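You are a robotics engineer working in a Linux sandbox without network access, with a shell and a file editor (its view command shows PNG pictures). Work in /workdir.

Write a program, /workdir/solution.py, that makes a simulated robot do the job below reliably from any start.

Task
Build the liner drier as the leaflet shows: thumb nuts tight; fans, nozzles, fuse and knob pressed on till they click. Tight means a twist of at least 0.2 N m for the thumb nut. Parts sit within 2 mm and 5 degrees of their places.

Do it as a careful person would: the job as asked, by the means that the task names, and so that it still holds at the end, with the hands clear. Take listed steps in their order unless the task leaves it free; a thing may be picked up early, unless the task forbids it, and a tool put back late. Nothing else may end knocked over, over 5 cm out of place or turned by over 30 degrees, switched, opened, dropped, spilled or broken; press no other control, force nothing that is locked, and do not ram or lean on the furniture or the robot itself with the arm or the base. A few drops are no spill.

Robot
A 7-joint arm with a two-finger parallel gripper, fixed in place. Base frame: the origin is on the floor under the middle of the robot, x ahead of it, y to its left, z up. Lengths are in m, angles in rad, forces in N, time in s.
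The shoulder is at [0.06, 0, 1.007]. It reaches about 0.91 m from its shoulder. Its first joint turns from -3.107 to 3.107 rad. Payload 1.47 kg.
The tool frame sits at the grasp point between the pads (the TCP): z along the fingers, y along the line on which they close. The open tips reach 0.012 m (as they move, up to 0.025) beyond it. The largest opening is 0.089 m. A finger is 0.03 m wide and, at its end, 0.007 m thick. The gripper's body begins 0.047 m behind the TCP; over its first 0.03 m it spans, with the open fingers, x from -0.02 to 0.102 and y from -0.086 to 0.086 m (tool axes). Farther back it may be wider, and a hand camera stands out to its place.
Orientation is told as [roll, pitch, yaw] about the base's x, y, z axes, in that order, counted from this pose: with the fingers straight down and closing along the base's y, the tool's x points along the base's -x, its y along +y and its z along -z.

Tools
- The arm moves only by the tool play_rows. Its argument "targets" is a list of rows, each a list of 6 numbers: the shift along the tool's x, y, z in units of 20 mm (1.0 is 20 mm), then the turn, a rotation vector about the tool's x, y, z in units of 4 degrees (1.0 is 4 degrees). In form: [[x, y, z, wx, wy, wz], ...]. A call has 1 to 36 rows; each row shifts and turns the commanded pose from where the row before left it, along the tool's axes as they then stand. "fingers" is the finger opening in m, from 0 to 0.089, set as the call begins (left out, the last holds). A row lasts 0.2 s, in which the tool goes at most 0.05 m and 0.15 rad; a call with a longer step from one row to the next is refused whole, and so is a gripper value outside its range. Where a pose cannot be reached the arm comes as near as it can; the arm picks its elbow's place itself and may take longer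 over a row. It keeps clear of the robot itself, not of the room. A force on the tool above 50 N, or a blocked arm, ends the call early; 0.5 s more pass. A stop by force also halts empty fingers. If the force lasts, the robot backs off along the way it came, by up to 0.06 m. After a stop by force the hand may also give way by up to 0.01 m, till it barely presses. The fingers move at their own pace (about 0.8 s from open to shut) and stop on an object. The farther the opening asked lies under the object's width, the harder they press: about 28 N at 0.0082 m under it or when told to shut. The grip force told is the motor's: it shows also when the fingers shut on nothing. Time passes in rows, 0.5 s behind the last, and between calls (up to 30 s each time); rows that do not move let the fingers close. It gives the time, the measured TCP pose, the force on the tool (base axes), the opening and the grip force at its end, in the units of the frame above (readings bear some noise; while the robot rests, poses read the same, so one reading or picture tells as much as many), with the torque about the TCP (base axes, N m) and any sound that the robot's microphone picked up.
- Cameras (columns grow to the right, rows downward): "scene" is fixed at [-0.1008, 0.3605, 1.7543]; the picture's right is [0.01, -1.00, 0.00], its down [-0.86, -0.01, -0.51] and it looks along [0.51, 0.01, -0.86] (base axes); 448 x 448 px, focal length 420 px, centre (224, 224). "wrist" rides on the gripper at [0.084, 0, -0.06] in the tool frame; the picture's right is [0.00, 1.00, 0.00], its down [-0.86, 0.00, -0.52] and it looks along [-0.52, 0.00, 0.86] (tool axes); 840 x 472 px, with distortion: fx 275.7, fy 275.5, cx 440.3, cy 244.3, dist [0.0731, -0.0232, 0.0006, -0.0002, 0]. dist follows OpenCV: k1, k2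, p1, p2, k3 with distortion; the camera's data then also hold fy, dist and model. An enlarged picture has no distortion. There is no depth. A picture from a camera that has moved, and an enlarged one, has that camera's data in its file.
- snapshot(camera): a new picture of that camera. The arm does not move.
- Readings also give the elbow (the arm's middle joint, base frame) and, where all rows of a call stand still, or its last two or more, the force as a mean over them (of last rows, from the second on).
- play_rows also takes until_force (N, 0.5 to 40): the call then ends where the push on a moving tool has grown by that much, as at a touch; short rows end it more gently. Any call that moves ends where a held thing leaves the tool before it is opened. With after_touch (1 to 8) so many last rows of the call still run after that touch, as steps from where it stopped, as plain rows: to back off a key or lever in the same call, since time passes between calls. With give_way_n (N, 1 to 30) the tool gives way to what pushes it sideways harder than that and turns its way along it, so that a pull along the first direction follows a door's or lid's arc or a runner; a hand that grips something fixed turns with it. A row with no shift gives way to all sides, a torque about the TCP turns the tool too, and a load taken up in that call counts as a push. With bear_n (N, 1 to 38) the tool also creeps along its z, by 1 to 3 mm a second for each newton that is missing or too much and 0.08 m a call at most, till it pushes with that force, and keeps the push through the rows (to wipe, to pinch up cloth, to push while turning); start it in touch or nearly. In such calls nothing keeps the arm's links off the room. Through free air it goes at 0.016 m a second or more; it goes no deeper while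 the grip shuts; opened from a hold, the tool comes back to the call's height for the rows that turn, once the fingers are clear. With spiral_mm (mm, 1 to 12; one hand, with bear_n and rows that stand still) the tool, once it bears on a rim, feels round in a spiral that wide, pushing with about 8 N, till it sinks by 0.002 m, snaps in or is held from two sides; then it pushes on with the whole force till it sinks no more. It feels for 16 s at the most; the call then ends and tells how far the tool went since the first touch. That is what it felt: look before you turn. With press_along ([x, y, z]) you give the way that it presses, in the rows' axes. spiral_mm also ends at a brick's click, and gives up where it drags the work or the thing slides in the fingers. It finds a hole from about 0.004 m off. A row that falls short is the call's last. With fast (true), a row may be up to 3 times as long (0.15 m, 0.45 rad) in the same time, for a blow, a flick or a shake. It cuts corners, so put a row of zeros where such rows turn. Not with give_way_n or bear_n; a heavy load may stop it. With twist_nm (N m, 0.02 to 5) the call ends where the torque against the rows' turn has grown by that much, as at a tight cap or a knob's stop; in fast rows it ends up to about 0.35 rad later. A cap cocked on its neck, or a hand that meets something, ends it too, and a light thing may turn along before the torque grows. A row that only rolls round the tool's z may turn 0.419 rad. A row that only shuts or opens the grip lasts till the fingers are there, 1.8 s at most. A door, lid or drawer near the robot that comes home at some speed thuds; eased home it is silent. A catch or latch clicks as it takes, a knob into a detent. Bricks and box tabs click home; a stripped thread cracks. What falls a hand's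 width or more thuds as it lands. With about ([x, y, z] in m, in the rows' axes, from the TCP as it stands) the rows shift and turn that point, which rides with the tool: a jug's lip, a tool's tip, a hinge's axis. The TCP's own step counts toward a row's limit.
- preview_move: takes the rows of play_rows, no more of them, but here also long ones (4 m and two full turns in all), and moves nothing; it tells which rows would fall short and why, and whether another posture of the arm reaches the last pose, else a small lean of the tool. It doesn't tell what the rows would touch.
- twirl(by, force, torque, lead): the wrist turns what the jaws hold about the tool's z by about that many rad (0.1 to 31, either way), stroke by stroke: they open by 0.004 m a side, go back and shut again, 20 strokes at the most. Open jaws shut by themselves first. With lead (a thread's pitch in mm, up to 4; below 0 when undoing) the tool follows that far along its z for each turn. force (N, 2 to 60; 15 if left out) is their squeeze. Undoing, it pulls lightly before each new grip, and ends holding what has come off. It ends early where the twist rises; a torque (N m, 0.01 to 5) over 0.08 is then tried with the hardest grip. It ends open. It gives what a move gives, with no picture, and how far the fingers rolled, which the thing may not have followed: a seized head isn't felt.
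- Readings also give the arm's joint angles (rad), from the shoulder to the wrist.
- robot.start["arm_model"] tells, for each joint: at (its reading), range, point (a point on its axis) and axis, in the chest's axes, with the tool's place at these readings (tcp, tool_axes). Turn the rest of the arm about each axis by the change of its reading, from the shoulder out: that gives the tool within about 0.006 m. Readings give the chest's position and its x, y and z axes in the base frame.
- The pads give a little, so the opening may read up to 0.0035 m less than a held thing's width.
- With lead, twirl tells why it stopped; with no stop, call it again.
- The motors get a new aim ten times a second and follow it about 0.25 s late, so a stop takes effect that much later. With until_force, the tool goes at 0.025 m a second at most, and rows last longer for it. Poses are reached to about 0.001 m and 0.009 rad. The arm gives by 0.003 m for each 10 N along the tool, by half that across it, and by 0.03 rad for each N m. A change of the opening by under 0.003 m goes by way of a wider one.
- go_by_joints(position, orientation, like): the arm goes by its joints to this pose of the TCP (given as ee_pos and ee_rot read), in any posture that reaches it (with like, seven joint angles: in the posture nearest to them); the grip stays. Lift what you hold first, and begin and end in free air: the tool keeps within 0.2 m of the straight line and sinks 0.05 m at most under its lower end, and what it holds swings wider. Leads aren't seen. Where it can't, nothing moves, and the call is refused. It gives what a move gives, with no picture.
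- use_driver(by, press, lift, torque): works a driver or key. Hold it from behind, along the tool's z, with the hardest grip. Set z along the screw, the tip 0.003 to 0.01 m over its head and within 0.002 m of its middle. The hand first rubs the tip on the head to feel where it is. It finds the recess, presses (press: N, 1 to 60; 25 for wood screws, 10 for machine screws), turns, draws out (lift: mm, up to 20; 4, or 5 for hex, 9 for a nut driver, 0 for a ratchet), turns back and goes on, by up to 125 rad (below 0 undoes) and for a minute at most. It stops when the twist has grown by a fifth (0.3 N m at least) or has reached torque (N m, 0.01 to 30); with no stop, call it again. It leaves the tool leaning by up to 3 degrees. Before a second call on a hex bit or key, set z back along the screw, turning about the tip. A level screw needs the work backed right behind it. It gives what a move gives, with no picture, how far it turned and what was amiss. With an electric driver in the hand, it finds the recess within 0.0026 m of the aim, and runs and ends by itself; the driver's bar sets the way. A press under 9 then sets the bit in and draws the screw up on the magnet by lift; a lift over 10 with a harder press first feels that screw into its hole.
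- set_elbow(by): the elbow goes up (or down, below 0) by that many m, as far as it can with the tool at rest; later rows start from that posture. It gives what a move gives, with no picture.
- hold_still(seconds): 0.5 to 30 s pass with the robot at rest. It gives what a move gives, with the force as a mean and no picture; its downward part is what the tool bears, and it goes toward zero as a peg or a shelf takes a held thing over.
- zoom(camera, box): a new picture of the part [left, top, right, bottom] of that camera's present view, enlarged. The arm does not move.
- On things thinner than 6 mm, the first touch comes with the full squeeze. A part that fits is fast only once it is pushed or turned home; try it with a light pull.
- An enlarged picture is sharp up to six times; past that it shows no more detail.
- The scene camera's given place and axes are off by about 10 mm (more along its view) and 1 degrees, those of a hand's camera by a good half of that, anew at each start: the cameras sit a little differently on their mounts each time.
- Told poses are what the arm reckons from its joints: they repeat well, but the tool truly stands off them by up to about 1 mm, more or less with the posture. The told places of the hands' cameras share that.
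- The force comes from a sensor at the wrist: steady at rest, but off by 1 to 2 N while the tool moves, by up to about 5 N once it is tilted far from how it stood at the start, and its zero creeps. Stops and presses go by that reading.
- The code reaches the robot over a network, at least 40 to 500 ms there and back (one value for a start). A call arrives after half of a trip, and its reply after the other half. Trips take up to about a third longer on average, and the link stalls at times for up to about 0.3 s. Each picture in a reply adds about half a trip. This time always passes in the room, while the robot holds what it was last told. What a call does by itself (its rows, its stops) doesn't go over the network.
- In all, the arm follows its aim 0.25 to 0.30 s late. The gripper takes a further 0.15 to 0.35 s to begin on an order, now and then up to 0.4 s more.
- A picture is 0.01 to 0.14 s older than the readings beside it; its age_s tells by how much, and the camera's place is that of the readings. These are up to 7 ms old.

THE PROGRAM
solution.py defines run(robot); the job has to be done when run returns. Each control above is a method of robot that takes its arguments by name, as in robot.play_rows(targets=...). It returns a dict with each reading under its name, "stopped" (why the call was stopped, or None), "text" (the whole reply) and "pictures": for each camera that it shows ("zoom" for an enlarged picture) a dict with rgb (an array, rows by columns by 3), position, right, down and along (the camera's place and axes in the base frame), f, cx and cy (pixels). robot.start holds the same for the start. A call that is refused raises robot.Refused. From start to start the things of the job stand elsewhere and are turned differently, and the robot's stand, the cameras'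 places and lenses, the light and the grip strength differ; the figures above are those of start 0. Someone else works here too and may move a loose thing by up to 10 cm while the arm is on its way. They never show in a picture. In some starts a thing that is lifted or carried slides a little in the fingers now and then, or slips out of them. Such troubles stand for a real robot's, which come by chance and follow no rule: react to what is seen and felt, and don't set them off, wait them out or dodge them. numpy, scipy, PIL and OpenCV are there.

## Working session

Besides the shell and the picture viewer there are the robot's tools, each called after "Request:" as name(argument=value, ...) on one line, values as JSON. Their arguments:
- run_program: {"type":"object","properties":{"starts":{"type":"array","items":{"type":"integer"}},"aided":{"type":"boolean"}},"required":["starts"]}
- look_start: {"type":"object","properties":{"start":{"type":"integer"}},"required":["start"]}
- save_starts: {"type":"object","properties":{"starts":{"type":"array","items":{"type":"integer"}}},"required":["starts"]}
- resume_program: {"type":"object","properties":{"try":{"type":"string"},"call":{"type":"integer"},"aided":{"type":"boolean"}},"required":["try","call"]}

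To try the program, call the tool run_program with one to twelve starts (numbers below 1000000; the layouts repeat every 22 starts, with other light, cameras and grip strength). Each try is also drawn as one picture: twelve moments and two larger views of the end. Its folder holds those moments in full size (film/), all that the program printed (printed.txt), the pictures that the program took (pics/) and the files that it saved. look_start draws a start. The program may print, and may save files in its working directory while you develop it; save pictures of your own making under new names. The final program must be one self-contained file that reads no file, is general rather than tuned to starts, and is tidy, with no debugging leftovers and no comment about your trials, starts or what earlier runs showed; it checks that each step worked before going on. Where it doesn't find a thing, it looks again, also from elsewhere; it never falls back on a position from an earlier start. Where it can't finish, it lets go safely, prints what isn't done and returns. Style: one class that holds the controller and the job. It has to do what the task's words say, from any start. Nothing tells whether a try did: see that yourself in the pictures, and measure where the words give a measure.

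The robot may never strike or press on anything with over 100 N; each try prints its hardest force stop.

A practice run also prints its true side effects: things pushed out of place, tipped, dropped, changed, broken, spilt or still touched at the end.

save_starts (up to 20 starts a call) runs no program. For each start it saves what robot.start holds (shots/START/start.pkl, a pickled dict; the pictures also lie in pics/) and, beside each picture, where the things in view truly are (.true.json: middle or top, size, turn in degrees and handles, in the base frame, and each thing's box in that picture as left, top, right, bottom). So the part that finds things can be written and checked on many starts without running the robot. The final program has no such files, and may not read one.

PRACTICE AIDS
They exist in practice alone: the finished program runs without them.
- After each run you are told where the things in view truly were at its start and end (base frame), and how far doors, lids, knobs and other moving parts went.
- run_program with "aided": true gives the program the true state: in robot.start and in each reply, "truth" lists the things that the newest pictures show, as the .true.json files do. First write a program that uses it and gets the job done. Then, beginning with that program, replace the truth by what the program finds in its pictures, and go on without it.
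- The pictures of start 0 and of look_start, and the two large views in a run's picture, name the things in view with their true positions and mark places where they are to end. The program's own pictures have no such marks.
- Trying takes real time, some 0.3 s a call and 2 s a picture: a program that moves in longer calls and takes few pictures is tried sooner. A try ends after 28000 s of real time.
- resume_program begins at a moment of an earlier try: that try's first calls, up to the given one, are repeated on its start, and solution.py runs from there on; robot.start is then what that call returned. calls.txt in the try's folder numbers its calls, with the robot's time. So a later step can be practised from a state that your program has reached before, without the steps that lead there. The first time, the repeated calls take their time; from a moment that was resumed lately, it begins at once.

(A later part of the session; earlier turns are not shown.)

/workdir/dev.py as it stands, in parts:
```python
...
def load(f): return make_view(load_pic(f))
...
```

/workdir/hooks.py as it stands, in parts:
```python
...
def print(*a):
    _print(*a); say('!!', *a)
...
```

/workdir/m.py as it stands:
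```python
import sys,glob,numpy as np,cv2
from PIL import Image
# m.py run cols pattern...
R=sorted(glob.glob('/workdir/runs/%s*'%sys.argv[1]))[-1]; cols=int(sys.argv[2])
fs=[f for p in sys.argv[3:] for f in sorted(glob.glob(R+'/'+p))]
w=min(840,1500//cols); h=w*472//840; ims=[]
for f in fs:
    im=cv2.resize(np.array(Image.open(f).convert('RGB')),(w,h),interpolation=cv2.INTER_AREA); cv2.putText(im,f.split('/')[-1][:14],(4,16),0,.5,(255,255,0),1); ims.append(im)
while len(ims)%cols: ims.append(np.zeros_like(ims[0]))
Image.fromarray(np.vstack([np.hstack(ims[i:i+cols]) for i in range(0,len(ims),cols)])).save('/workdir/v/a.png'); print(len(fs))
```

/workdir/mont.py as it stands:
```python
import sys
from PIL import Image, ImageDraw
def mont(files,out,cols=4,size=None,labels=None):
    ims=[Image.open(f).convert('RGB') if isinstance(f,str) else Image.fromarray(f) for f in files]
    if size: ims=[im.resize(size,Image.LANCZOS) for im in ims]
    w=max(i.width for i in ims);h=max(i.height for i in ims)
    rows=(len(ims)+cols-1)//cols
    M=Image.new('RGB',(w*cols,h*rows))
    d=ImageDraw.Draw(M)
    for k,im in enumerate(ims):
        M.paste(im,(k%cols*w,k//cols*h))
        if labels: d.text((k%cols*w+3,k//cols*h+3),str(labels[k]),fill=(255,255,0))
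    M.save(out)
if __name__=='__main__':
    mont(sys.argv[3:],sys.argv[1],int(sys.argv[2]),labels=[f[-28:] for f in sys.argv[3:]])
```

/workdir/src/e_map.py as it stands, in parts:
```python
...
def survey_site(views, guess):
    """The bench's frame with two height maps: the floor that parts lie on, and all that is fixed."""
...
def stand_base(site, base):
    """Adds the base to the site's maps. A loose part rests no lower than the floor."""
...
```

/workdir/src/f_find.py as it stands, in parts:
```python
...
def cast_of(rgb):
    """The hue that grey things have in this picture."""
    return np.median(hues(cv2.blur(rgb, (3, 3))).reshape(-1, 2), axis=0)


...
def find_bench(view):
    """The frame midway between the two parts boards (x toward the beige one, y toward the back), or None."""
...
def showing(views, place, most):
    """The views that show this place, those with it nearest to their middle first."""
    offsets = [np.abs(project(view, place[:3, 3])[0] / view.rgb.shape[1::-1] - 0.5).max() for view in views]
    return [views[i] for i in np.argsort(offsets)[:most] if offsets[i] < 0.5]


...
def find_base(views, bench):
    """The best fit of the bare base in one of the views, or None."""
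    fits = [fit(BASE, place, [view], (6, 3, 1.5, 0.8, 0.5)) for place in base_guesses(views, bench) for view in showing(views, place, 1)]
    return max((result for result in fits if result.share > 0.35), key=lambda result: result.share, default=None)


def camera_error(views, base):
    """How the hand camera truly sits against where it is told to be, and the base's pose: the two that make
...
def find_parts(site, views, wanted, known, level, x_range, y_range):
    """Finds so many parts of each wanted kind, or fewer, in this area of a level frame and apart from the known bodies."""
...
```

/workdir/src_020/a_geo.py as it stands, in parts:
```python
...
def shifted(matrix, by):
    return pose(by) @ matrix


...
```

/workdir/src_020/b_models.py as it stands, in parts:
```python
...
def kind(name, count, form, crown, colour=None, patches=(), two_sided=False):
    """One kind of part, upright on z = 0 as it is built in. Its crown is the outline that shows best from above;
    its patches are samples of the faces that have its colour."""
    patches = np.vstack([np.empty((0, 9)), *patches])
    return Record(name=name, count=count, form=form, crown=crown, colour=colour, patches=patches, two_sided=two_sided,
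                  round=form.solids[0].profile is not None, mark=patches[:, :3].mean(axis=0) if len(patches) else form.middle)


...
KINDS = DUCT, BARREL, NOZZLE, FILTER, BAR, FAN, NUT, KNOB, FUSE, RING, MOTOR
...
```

```bash
cd /workdir; cat runs/025_start26/printed.txt | tail -20; tail -5 runs/025_start26/log.txt; ./S 025 | cut -c1-2600
```

```text
scan 19
cal [0.8 -0.04 7.3 ] [0.3 -0.6 -0.1] views 6 base [442. 355.37 785.52] [1.34 -1.22]
## 025_start25
 scan 20; [1 mot @52] plan1.86 r0.77 l15; [2 fan @75] sp*; b8[-1,-2,7]; [3 fan @102] sp*; b8[-2,-1,7]; [7 thu @195] tw; tw; tw!; [8 thu @225] tw; tw; tw!; [9 kno @255] touch*; b8[-1,-1,8]; [10 fus @281] put down 297; b8[-3,-1,5]; b12[-2,-1,9]*; [11 fil @325] plan4.52 r0.52 l24; put down 342; plan4.11 r0.60 l54; put down 359; put down 375; sp; [13 hea @419] !! heater barrel: the fingers didn't close on the part; review 431 gone [] new [('heater barrel', 0.64, [198.0, 580.0, 748.0], 0)] missing []; [14 noz @454] sp*; b8[-1,-3,6]; [15 noz @481] plan1.72 r0.73 l10; sp*; b8[-2,-1,7]; !! All parts of the liner drier are in place.; end cpu 109;
## 025_start26
 scan 19;
## 025_start27
 scan 19; [1 mot @48] plan1.62 r0.76 l9; sp; [2 fan @74] sp*; b8[-1,-2,7]; [3 fan @101] plan2.52 r0.77 l23; put down 117; touch*; b8[-2,-2,7]; [5 duc @164] review 166 gone ['duct'] new [('duct', 0.62, [162.0, 700.0, 748.0], 0), ('spare ring', 0.39, [72.0, 715.0, 740.0], 0)] missing []; [7 thu @212] tw; tw; tw; tw!; [8 thu @243] tw; tw; tw; tw!; [9 kno @274] touch*; b8[-1,-1,7]; [10 fus @300] review 302 gone ['spare ring'] new [('spare ring', 0.7, [117.0, 674.0, 748.0], 0)] missing []; sp; b8[-1,-1,7]; b12[-1,-2,10]; b16[-1,-2,14]*; [11 fil @329] plan4.04 r0.59 l24; SLID share 0.74 [4. 0.1 6.7] [0.3 22.2 -0.5]; !! filter: the part has swung in the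 fingers; put down 348; MOVED share 0.30 [-2.5 2.37 9.99] [14.3 5.3 0.8] tilt 15.3; MOVED share 0.56 [3.43 3.12 -10.05] [21.3 -5.8 0.2] tilt 35.6; MOVED share 0.59 [-6.27 -0.05 9.36] [20.7 -1.5 -0.4] tilt 56.3; plan1.90 r0.51 l56; MOVED share 0.36 [-2.45 -6.06 -2.49] [-11.9 6.2 -1.2] tilt 44.7; plan1.24 r0.51 l44; MOVED share 0.22 [-0. 0. 0.] [0. -0. -0.] tilt 44.7; review 368 gone [] new [('filter', 0.6, [498.0, 205.0, 753.0], 85)] missing []; plan3.22 r0.50 l20; SLID share 0.84 [5.6 0.3 1.9] [0.4 22.8 0.6]; SLID share 0.77 [-3.2 -0. 6.6] [0.1 0.3 -0.1]; put down 384; MOVED share 0.29 [-0. -0. 0.] [-0. -0. 0.] tilt 0.0; review 392 gone [] new [('filter', 0.64, [532.0, 190.0, 754.0], 90)] missing []; plan4.34 r0.49 l25; SLID share 0.70 [5.8 0.1 7.9] [0.3 25. -0.2]; !! filter: the part has swung in the fingers; put down 413; MOVED share 0.32 [-5.05 -2.37 2.02] [10.1 8.7 2.7] tilt 13.4; MOVED share 0.53 [-1.76 7.73 5.44] [20.8 -2.4 1.6] tilt 31.8; MOVED share 0.59 [9.13 20.52 -18.26] [55.6 -7. 3.6] tilt 86.8; plan4.08 r0.50 l21; put down 439; sp; [14 noz @504] sp*; b8[-1,-1,7]; [15 noz @531] sp*; b8[-2,-1,7]; !! All parts of the liner drier are in place.; end cpu 127;
## 025_start28
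 scan 19; [1 mot @50] #61 row 8: the held thing left the tool {'heard': 'thud'}; !! motor: the part has slipped out of the fingers; review 66 gone [] new [] missing ['motor']; review 68 gone [] new [] missing ['motor']; ASTRAY motor None; ASTRAY motor None; scan 92; review 92 gone [] new [] missing ['motor']; scan 116; review 116 gone [] new [] missing ['motor']; !! Stopped: no motor is to be found.; !! Not in place: motor, fan, fan, duct, duct, clamp bar, thumb nut, thumb nut, knob, fuse, filter, heater barrel, heater barrel, nozzle, nozzle.; end cpu 115;
## 025_start34
 scan 19; [0 mot @28] review 30 gone [] new [('spare ring', 0.35, [339.0, 157.0, 736.0], 51)] missing []; sp; [1 mot @54] sp; [2 fan @79] sp*; b8[-1,-2,8]; [3 fan @106] sp*; b8[-2,-1,7]; [7 thu @201] sp; tw; tw; tw!; [8 thu @230] sp; tw; tw; tw!; [9 kno @258] plan2.15 r0.59 l3; put down 274; sp*; b8[-2,-1,7]; [10 fus @301] b8[-2,-1,5]; b12[-2,-1,9]*; [11 fil @329] plan0.39L r0.45 l0; put down 345; plan4.29 r0.60 l25; put down 361; plan4.29 r0.60 l24; SLID share 0.74 [2.5 0.1 6.4] [0.5 21.3 0. ]; !! filter: the part has swung in the fingers; put down 379; MOVED share 0.31 [3.99 2.78 3.47] [14.8 -0.6 -0.6] tilt 14.8; MOVED share 0.45 [-0.71 6.45 -7.11] [22. 1.6 0.4] tilt 36.8; MOVED share 0.57 [-5.61 23.59 -11.96] [52.5 -0.2 -0.1] tilt 89.4; plan0.25L r0.52 l0; put down 405; plan4.29 r0.60 l24; SLID share 0.79 [4.1 0.1 5.7] [0.1 21.8 0.3]; !! filter: the part has swung in the fingers; put down 427; MOVED share 0.48 [-1.04 6.83 2.78] [22.7 2.6 1.4] tilt 22.9; MOVED share 0.52 [2.46 3.64 6.01] [22.2 5.6 2. ] tilt 45.6; plan1.60 r0.53 l35; review 436 gone ['filter'] new [('filter', 0.61, [594.0, 52.0, 754.0], 90)] missing []; plan4.21 r0.53 l24; SLID share 0.80 [-2.1 -0.2 8.8] [-0.4 20.1 -0.2]; !! filter: the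 part has swung in the fingers; put down 455; MOVED share 0.13 [-0. 0. 0.] [0. 0. -0.] tilt 0.0; review 463 gone ['spare ring'] new [('filter', 0.73, [593.0, 51.0, 757.0], 94)] missing ['spare ring']; plan3.38 r0.53 l21; review 465 gone [] new [('spare ring', 0.37, [416.0, 86.0, 738.0], 34)] missing []; SLID share 0.74 [0.9 -0. 6.7] [0.2 20.6 -0. ]; !! filter: the part has swung in the fingers; put down 482; MOVED share 0.21 [0. 0. 0.] [-0. -0. -0.] tilt 0.0; review 490 gone ['spare ring'] new [('filter', 0.72, [577.0, 69.0, 754.0], 86)] missing ['spare ring']; plan3.39 r0.53 l21; put down 507; !! Stopped: the filter wouldn't go into its place.; !! Not in place: filter, heater barrel, heater barrel, nozzle, nozzle.; end cpu 140;
## 025_start35
 scan 19; [1 mot @49] sp; [2 fan @74] #83 row 4: the held thing left the tool; !! fan: the part has slipped out of the fingers; review 88 gone [] new [('fan', 0.6, [405.0, 127.0, 740.0], 0)] missing []; sp*; b8[-1,-1,7]; [3 fan @114] plan2.56 r0.79 l19; touch*; b8[-3,0,7]; [7 thu @209] sp; tw; tw; tw; tw; tw!; [8 thu @240] plan0.72 r0.33 l4; #251 row 32: the held thing left the tool; !! thumb nut: the part has slipped out of the fingers; review 255 gone [] new [('thumb nut', 0.5, [660.0, -71.0, 748.0], 0)] missing []; tw; tw; tw!; [9 kno @281] touch*; b8[-1,-1,8]; [10 fus @307] sp; b8[-2,-1,8]; b12[-2,-1,10]*; [11 fil @336] plan4.03 r0.40 l24; SLID share 0.89 [11.2 0.2 14. ] [0.2 25.1 0.2]; put down 353; MOVED share 0.45 [0.1 8.51 2. ] [22.8 7.6 0.7] tilt 24.1; review 359 gone ['filter'] new [('filter', 0.73, [606.0, -31.0, 754.0], 92)] missing []; plan3.91 r0.54 l52; put down 377; put down 393; sp; [13 hea @434] MOVED share 0.25 [0. 0. 0.] [-0. 0. 0.] tilt 3.6; review 441 gone [] new [('heater barrel', 0.6, [167.0, 496.0, 747.0],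 18)] missing []; LOW base share 0.41; sp; [14 noz @465] #476 row 14: the held thing left the tool {'heard': 'thud'}; !! nozzle: the part has slipped out of the fingers; review 480 gone [] new [('nozzle', 0.46, [386.0, 436.0, 781.0], 106)] missing []; plan1.51 r0.76 l15; sp*; b8[-1,-1,7]; [15 noz @507] plan0.24L r0.53 l4; SLID share 0.21 [1.7 0. 13.3] [-2.3 -15.5 2.4]; SLID share 0.33 [-3.2 -0.2 11.1] [-1. 10.1 -0.1]; put down 523; plan4.27 r0.56 l61; review 525 gone ['nozzle'] new [] missing ['nozzle']; review 529 gone [] new [('nozzle', 0.55, [219.0, 558.0, 779.0], 104)] missing []; plan4.21 r0.57 l64; #534 row 3: the arm was blocked (forearm on something outside) {'the forearm leant on something, up to 52 N': ''}; !! nozzle: the arm was stopped: stopped in row 3: the arm was blocked (forearm on something outside); the commanded pose is now the measured one; plan4.34 r0.57 l61; !! nozzle: the fingers didn't close on the part; review 548 gone [] new [('nozzle', 0.48, [219.0, 558.0, 780.0], 103)] missing []; plan4.13 r0.58 l65; !! nozzle: the fingers didn't close on the part; review 560 gone [] new [('nozzle', 0.5, [297.0, 488.0, 776.0], 93)] missing []; plan3.57 r0.52 l34; put down 576; review 578 gone ['nozzle'] new [] missing ['nozzle']; review 582 gone [] new [('nozzle', 0.42, [216.0, 558.0, 781.0], 106)] missing []; plan4.23 r0.58 l61; put down 598; LOW base share 0.48; sp*; b8[-2,0,7]; inspect NOT thum share 0.35 [-0.07 0.01 0.72] [2.9 -0.9 -0.8] tilt 2.9; inspect NOT heat share 0.03 [-0.26 -1.32 -0.6 ] [-0.6 0.1 0.1] tilt
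## 025_start36
 scan 19; [2 fan @74] touch*; b8[-2,-2,7]; [3 fan @97] touch*; b8[-2,-1,7]; [7 thu @191] sp; tw; tw; tw!; [8 thu @222] LOW base share 0.49; sp; tw; tw; tw!; inspect NOT thum share 0.22 [0.38 0.15 0.02] [0.5 0.4 0.1] tilt 0.5; [9 kno @259] plan1.83 r0.76 l14; touch*; b8[-1,-1,7]; [10 fus @286] b8[-2,-1,5]; b12[-1,-2,9]*; [11 fil @314] plan0.21L r0.48 l0; put down 330; plan4.14 r0.63 l25; put down 346; sp; [14 noz @413] sp*; b8[-1,-1,7]; [15 noz @438] sp*; b8[-2,0,6]; !! All parts of the liner drier are in place.; end cpu 112;
## 025_start39
 scan 19; [2 fan @75] sp*; b8[-2,-2,7]; [3 fan @102] sp*; b8[-2,-2,7]; [7 thu @196] MOVED share 0.26 [-0. -0. 0.] [-0. 0. -0.] tilt 0.0; review 205 gone [] new [('thumb nut', 0.65, [420.0, 159.0, 740.0], 0)] missing []; #216 row 10: the held thing left the tool {'heard': 'thud'}; !! thumb nut: the part has slipped out of the fingers; review 220 gone [] new [('thumb nut', 0.64, [435.0, 206.0, 740.0], 0)] missing []; sp; tw; tw; tw!; [8 thu @249] plan3.22 r0.76 l23; #260 row 29: the held thing left the tool; !! thumb nut: the part has slipped out of the fingers; review 264 gone [] new [('thumb nut', 0.58, [223.0, 609.0, 748.0], 0)] missing []; sp; tw; tw; tw!; [9 kno @292] touch*; b8[-1,-2,7]; [10 fus @316] b8[-1,-3,6]; b12[-1,-2,9]*; [11 fil @344] plan4.65 r0.52 l24; put down 360; put down 376; SLID share 0.78 [-1.3 0.2 3.1] [-0.6 1.6 -0.7]; sp; INSERT FAILED at call 398; sp; [14 noz @459] sp*; b8[-1,-1,7]; [15 noz @486] sp*; b8[-2,-1,6]; !! All parts of the liner drier are in place.; end cpu 113;
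## 025_start40
 scan 19; [1 mot @48] put down 64; sp; [2 fan @89] #100 row 11: the held thing left the tool {'heard': 'thud'}; !! fan: the part has slipped out of the fingers; review 104 gone [] new [('fan', 0.57, [204.0, 386.0, 740.0], 0)] missing []; touch*; b8[-1,-2,7]; [3 fan @130] plan1.16 r0.67 l6; sp*; b8[-2,0,7]; [4 duc @157] !! duct: the fingers didn't close on the part; review 171 gone [] new [('duct', 0.72, [303.0, 575.0, 748.0], 0)] missing []; [7 thu @236] sp; tw; tw; tw!; [8 thu @267] plan3.15 r0.70 l5; #278 row 14: the held thing left the tool {'heard': 'thud'}; !! thumb nut: the part has slipped out of the fingers; review 282 gone [] new [('thumb nut', 0.61, [622.0, 180.0, 748.0], 0)] missing []; sp; tw; tw; tw!; [9 kno @311] touch*; b8[-2,-1,7]; [10 fus @334] sp; b8[-2,-1,8]; b12[-1,-1,10]*; [11 fil @363] plan4.64 r0.51 l24; put down 379; plan4.52 r0.63 l59; put down 397; SLID share 0.55 [-1.8 1. 3.5] [0.3 -0.2 0.2]; sp; [14 noz @466] sp*; b8[-1,-1,7]; [15 noz @493] plan2.86 r0.76 l12; INSERT FAILED at call 506; INSERT FAILED at call 509; INSERT FAILED at call 512; put down 518; sp*; b8[-2,-1,7]; !! All parts of the liner drier are in place.; end cpu 123;
## 025_start46
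 scan 19; [0 mot @27] sp; [1 mot @53] plan1.83 r0.65 l3; [2 fan @76] sp*; b8[-2,-2,7]; [3 fan @100] touch*; b8[-2,-1,7]; [7 thu @192] sp; tw; tw; tw!; [8 thu @219] plan0.87 r0.74 l10; put down 235; sp; tw; tw; tw!; [9 kno @266] plan1.74 r0.39 l24; touch*; b8[0,-1,8]; [10 fus @292] sp*; b8[-2,-1,7]; [11 fil @319] plan4.01 r0.45 l24; SLID share 0.87 [1.7 -0. 9.3] [-0.3 22.9 0.1]; !! filter: the part has swung in the fingers; put down 337; MOVED share 0.25 [0. -0. -0.] [0. 0. 0.] tilt 0.0; review 344 gone [] new [('filter', 0.59, [238.0, 506.0, 754.0], 90)] missing []; plan4.72 r0.52 l25; put down 360; sp; [14 noz @430] sp*; b8[-2,-2,6]; [15 noz @455] sp*; b8[-2,-1,7]; !! All parts of the liner drier are in place.; end cpu 105;
## 025_start51
 scan 19; [0 mot @27] sp; [1 mot @51] plan1.34L r0.75 l10; put down 67; plan3.07 r0.56 l29; put down 84; [2 fan @108] touch*; b8[-1,-2,7]; [3 fan @132] sp*; b8[-2,-2,7]; [7 thu @222] plan1.85 r0.71 l3; !! thumb nut: the part has slipped out of the fingers; review 237 gone [] new [('thumb nut', 0.66, [583.0, 84.0, 748.0], 0)] missing []; INSERT FAILED at call 258; put down 264; plan2.72 r0.72 l15; put down 281; tw; tw; tw!; [8 thu @309] plan3.64L r0.58 l50; SLID share 0.56 [-3. 0.1 3. ] [0.4 5.4 0.4]; SLID share 0.65 [3. -0. -2.2] [-0.1 -4.8 -0.2]; put down 326; plan3.35L r0.58 l20; put down 343; tw; tw; tw!; [9 kno @371] sp*; b8[-1,-1,7]; [10 fus @398] sp*; b8[-1,-2,7]; [11 fil @425] plan4.63 r0.55 l25; put down 441; sp; [12 hea @466] #477 row 10: the held thing left the tool; !! heater barrel: the part has slipped out of the fingers; review 481 gone [] new [('heater barrel', 0.68, [276.0, 558.0, 748.0], 0)] missing []; #490 row 4: the held thing left the tool; !! heater barrel: the part has slipped out of the fingers; review 494 gone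 [] new [('heater barrel', 0.62, [686.0, 211.0, 748.0], 0)] missing []; !! heater barrel: the fingers didn't close on the part; review 508 gone [] new [('heater barrel', 0.65, [676.0, 132.0, 748.0], 0)] missing []; [14 noz @554] plan1.71 r0.77 l14; sp*; b8[-1,-3,6]; [15 noz @581] plan1.94 r0.78 l15; sp*; b8[-2,-3,6]; !! All parts of the liner drier are in place.; end cpu 147;
## 025_start52
 scan 19; [2 fan @71] touch*; b8[-2,-1,7]; [3 fan @95] SLID share 0.49 [0.1 -0.4 -4.8] [0.1 2.1 0. ]; sp*; b8[-2,-1,7]; [5 duc @145] sp; [6 cla @171] plan none; shoved 178; review 182 gone [] new [('clamp bar', 0.83, [788.0, -244.0, 740.0], 0)] missing []; plan1.72 r0.74 l10; [7 thu @203] sp; tw; tw; tw!; [8 thu @234] plan1.37 r0.28 l10; put down 250; #261 row 11: the held thing left the tool {'heard': 'thud'}; !! thumb nut: the part has slipped out of the fingers; review 265 gone [] new [('thumb nut', 0.61, [667.0, -33.0, 748.0], 0)] missing []; sp; tw; tw; tw!; [9 kno @295] sp; b8[-2,0,7]; b12[-2,0,11]; b16[-2,-1,15]; MAKE FAST 325; touch*; [10 fus @330] b8[-2,0,5]; b12[-2,0,9]*; [11 fil @358] plan0.26L r0.39 l0; put down 374; plan3.98 r0.61 l59; put down 390; sp; [14 noz @457] sp*; b8[-3,0,7]; [15 noz @483] plan2.64 r0.80 l20; sp*; b8[-1,1,6]; !! All parts of the liner drier are in place.; end cpu 131;
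```

```bash
cd /workdir; ls -la --time-style=full-iso runs/025_start26 | head -20; tail -3 runs/025_start26/calls.txt; free -m; grep -n "def runviews" -A22 dev.py; ./R 025_start28 50 62 30; ./S 025_start35 | cut -c2500-
```

```text
total 1316
drwxr-xr-x  4 agent agent    4096 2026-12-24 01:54:39.800986706 +0000 .
drwxr-xr-x 55 agent agent    4096 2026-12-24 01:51:05.726951755 +0000 ..
-rw-r--r--  1 agent agent     466 1970-01-01 00:00:00.000000000 +0000 calls.txt
drwxr-xr-x  2 agent agent    4096 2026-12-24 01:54:39.728986704 +0000 film
-rw-r--r--  1 agent agent 1208285 1970-01-01 00:00:00.000000000 +0000 film.png
-rw-r--r--  1 agent agent    1918 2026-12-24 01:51:37.724980052 +0000 full.txt
-rw-r--r--  1 agent agent      92 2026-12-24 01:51:47.100980394 +0000 log.txt
drwxr-xr-x  2 agent agent    4096 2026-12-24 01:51:39.064980101 +0000 pics
-rw-r--r--  1 agent agent       0 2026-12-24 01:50:30.986719795 +0000 printed.txt
-rw-r--r--  1 agent agent  106777 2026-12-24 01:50:30.410040680 +0000 solution.py
25 51.4 s zoom
26 55.9 s play_rows
27 56.0 s zoom
               total        used        free      shared  buff/cache   available
Mem:            3984         346        3385          13         484        3637
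Swap:              0           0           0
81:def runviews(r):
82-    R=sorted(glob.glob('/workdir/runs/%s*'%r))[-1]; st=pickle.load(gzip.open(sorted(glob.glob(R+'/state*'))[-1]))
83-    calls=[int(l.split()[0]) for l in open(R+'/calls.txt') if 'zoom' in l]; fs=sorted(glob.glob(R+'/pics/*zoom*.png'),key=lambda f:int(os.path.basename(f).split('_')[0]))
84-    calls=calls[len(calls)-len(fs):]
85-    class V:
86-        def __getitem__(s,n):
87-            v=load(fs[calls.index(n)]); v.camera=v.told@st['correction']; v.cast=st['cast']; v.tool=v.told@inv(st['mount']); return v
88-    return V(),st
#51 play_ fingers=0.037 n9 p[259. 292.8 896.7] F[0.2 0. -0.3] w36.7 t122.0
   locate share 0.72 [0.02 -0.27 -0.02] [-0. 0. -0.] tilt 0.0
#54 play_ n3 p[257.2 293.2 837.1] F[-0.1 -0.3 0.1] w36.7 t124.5
   locate share 0.79 [-0.05 -0.15 0.03] [-0. 0. 0.] tilt 0.0
#56 play_ until_force=5 n10 p[258.4 292.8 790.7] F[0.1 0. 0. ] w36.7 t127.8
#57 play_ until_force=5 n4 p[258.3 292.7 787.6] F[0.1 0. -0.1] w36.7 t129.2
#58 play_ fingers=0 n1 p[258.3 292.7 787.7] F[0.2 0. 0.3] w28.0 t130.6
#59 play_ n4 p[258. 292.8 838.2] F[0. 0. -0.7] w28.0 t132.0
   grip share 0.72 [0.2 0.3 -0.5] [0.1 0.1 0. ]
#61 play_ n14 p[333.6 287.1 881.2] F[2.2 -2.7 -0.3] w0.0 mF |row 8: the held thing left the tool|{'heard': 'thud'} t134.8
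   !! motor: the part has slipped out of the fingers
#62 play_ fingers=0.089 n9 p[270.2 224.8 989.9] F[0. 0.1 -0.1] w88.7 t138.4

1 0.72] [2.9 -0.9 -0.8] tilt 2.9; inspect NOT heat share 0.03 [-0.26 -1.32 -0.6 ] [-0.6 0.1 0.1] tilt 0.7; inspect NOT nozz share 0.00 [0.2 -0.94 1.01] [-1. 1.3 0. ] tilt 1.6; LOW base share 0.46; inspect NOT heat share 0.02 [-0.81 -1.34 -0.98] [1. 0.4 -0.1] tilt 1.0; inspect NOT nozz share 0.01 [-0.98 -0.63 -5.11] [1.2 2.5 -0.1] tilt 2.6; inspect NOT nozz share 0.01 [0.32 0.17 -9. ] [2.1 -1.8 -0.1] tilt 2.7; !! Not in place: nozzle.; end cpu 173;
```

```bash
cd /workdir; dmesg 2>/dev/null | tail -5; cat /sys/fs/cgroup/memory.events /sys/fs/cgroup/memory.peak /sys/fs/cgroup/memory.max 2>/dev/null; cat > t39.py <<'P'
from dev import *
import resource
def rss(t): print(t,'peak MB',resource.getrusage(0).ru_maxrss//1024,'cpu %.0f'%time.process_time(),flush=True)
R='runs/025_start26'; fs=sorted(glob.glob(R+'/pics/*zoom*.png')); print(len(fs)); rss('start')
V=[load(f) for f in fs]; bench=find_bench(load(R+'/pics/000_scene.png')); rss('bench')
scan,cal=V[:9],V[9:]
cast=np.median([cast_of(v.rgb) for v in scan],0)
for v in V: v.cast=cast
b=find_base(scan,bench); rss('base')
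r=camera_error(cal+showing(scan,b.pose,2),b.pose)
for v in V: v.camera=v.told@r.error
rss('cal')
site=survey_site(scan,bench); stand_base(site,r.base); rss('site')
P=find_parts(site,scan,{k.name:k.count for k in KINDS},[],shifted(site.bench,Z*.004),(-0.5,0.75),(-0.22,0.3)); rss('parts')
print([(p.kind.name,round(p.share,2)) for p in P])
print('layers MB',sum(l.nbytes for v in V for l in v.layers.values())/1e6)
P
OMP_NUM_THREADS=1 timeout 300 python3 t39.py; python3 m.py 025_start28 3 'film/*' >/dev/null; ls runs/025_start28/film
```

```text
13
start peak MB 102 cpu 1
bench peak MB 132 cpu 2
base peak MB 159 cpu 2
cal peak MB 233 cpu 4
site peak MB 332 cpu 6
parts peak MB 467 cpu 21
[('duct', np.float64(0.71)), ('duct', np.float64(0.6)), ('heater barrel', np.float64(0.7)), ('heater barrel', np.float64(0.66)), ('nozzle', np.float64(0.62)), ('filter', np.float64(0.62)), ('clamp bar', np.float64(0.73)), ('fan', np.float64(0.69)), ('fan', np.float64(0.57)), ('thumb nut', np.float64(0.63)), ('thumb nut', np.float64(0.6)), ('knob', np.float64(0.61)), ('fuse', np.float64(0.72)), ('spare ring', np.float64(0.72)), ('nozzle', np.float64(0.57)), ('motor', np.float64(0.49)), ('motor', np.float64(0.43))]
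layers MB 199.101
00_0s.png
01_14s.png
02_30s.png
03_45s.png
04_91s.png
05_106s.png
06_125s.png
07_140s.png
08_180s.png
09_213s.png
10_257s.png
11_277s.png
```

```bash
cd /workdir && wc -l src/*.py && cat build.sh opts.py && free -m
```

```text
   177 src/a_geo.py
   102 src/b_models.py
   113 src/c_fit.py
    69 src/d_arm.py
    98 src/e_map.py
   312 src/f_find.py
   270 src/g_plan.py
   665 src/h_job.py
  1806 total
#!/bin/bash
# ./build.sh [dev]
cd /workdir; cat src/*.py > solution.py; [ "$1" = dev ] && cat hooks.py >> solution.py; python3 -m py_compile solution.py && wc -l solution.py
RESUME=None;STOP=99
FAKE={}
               total        used        free      shared  buff/cache   available
Mem:            3984         359        3220          13         637        3624
Swap:              0           0           0
```

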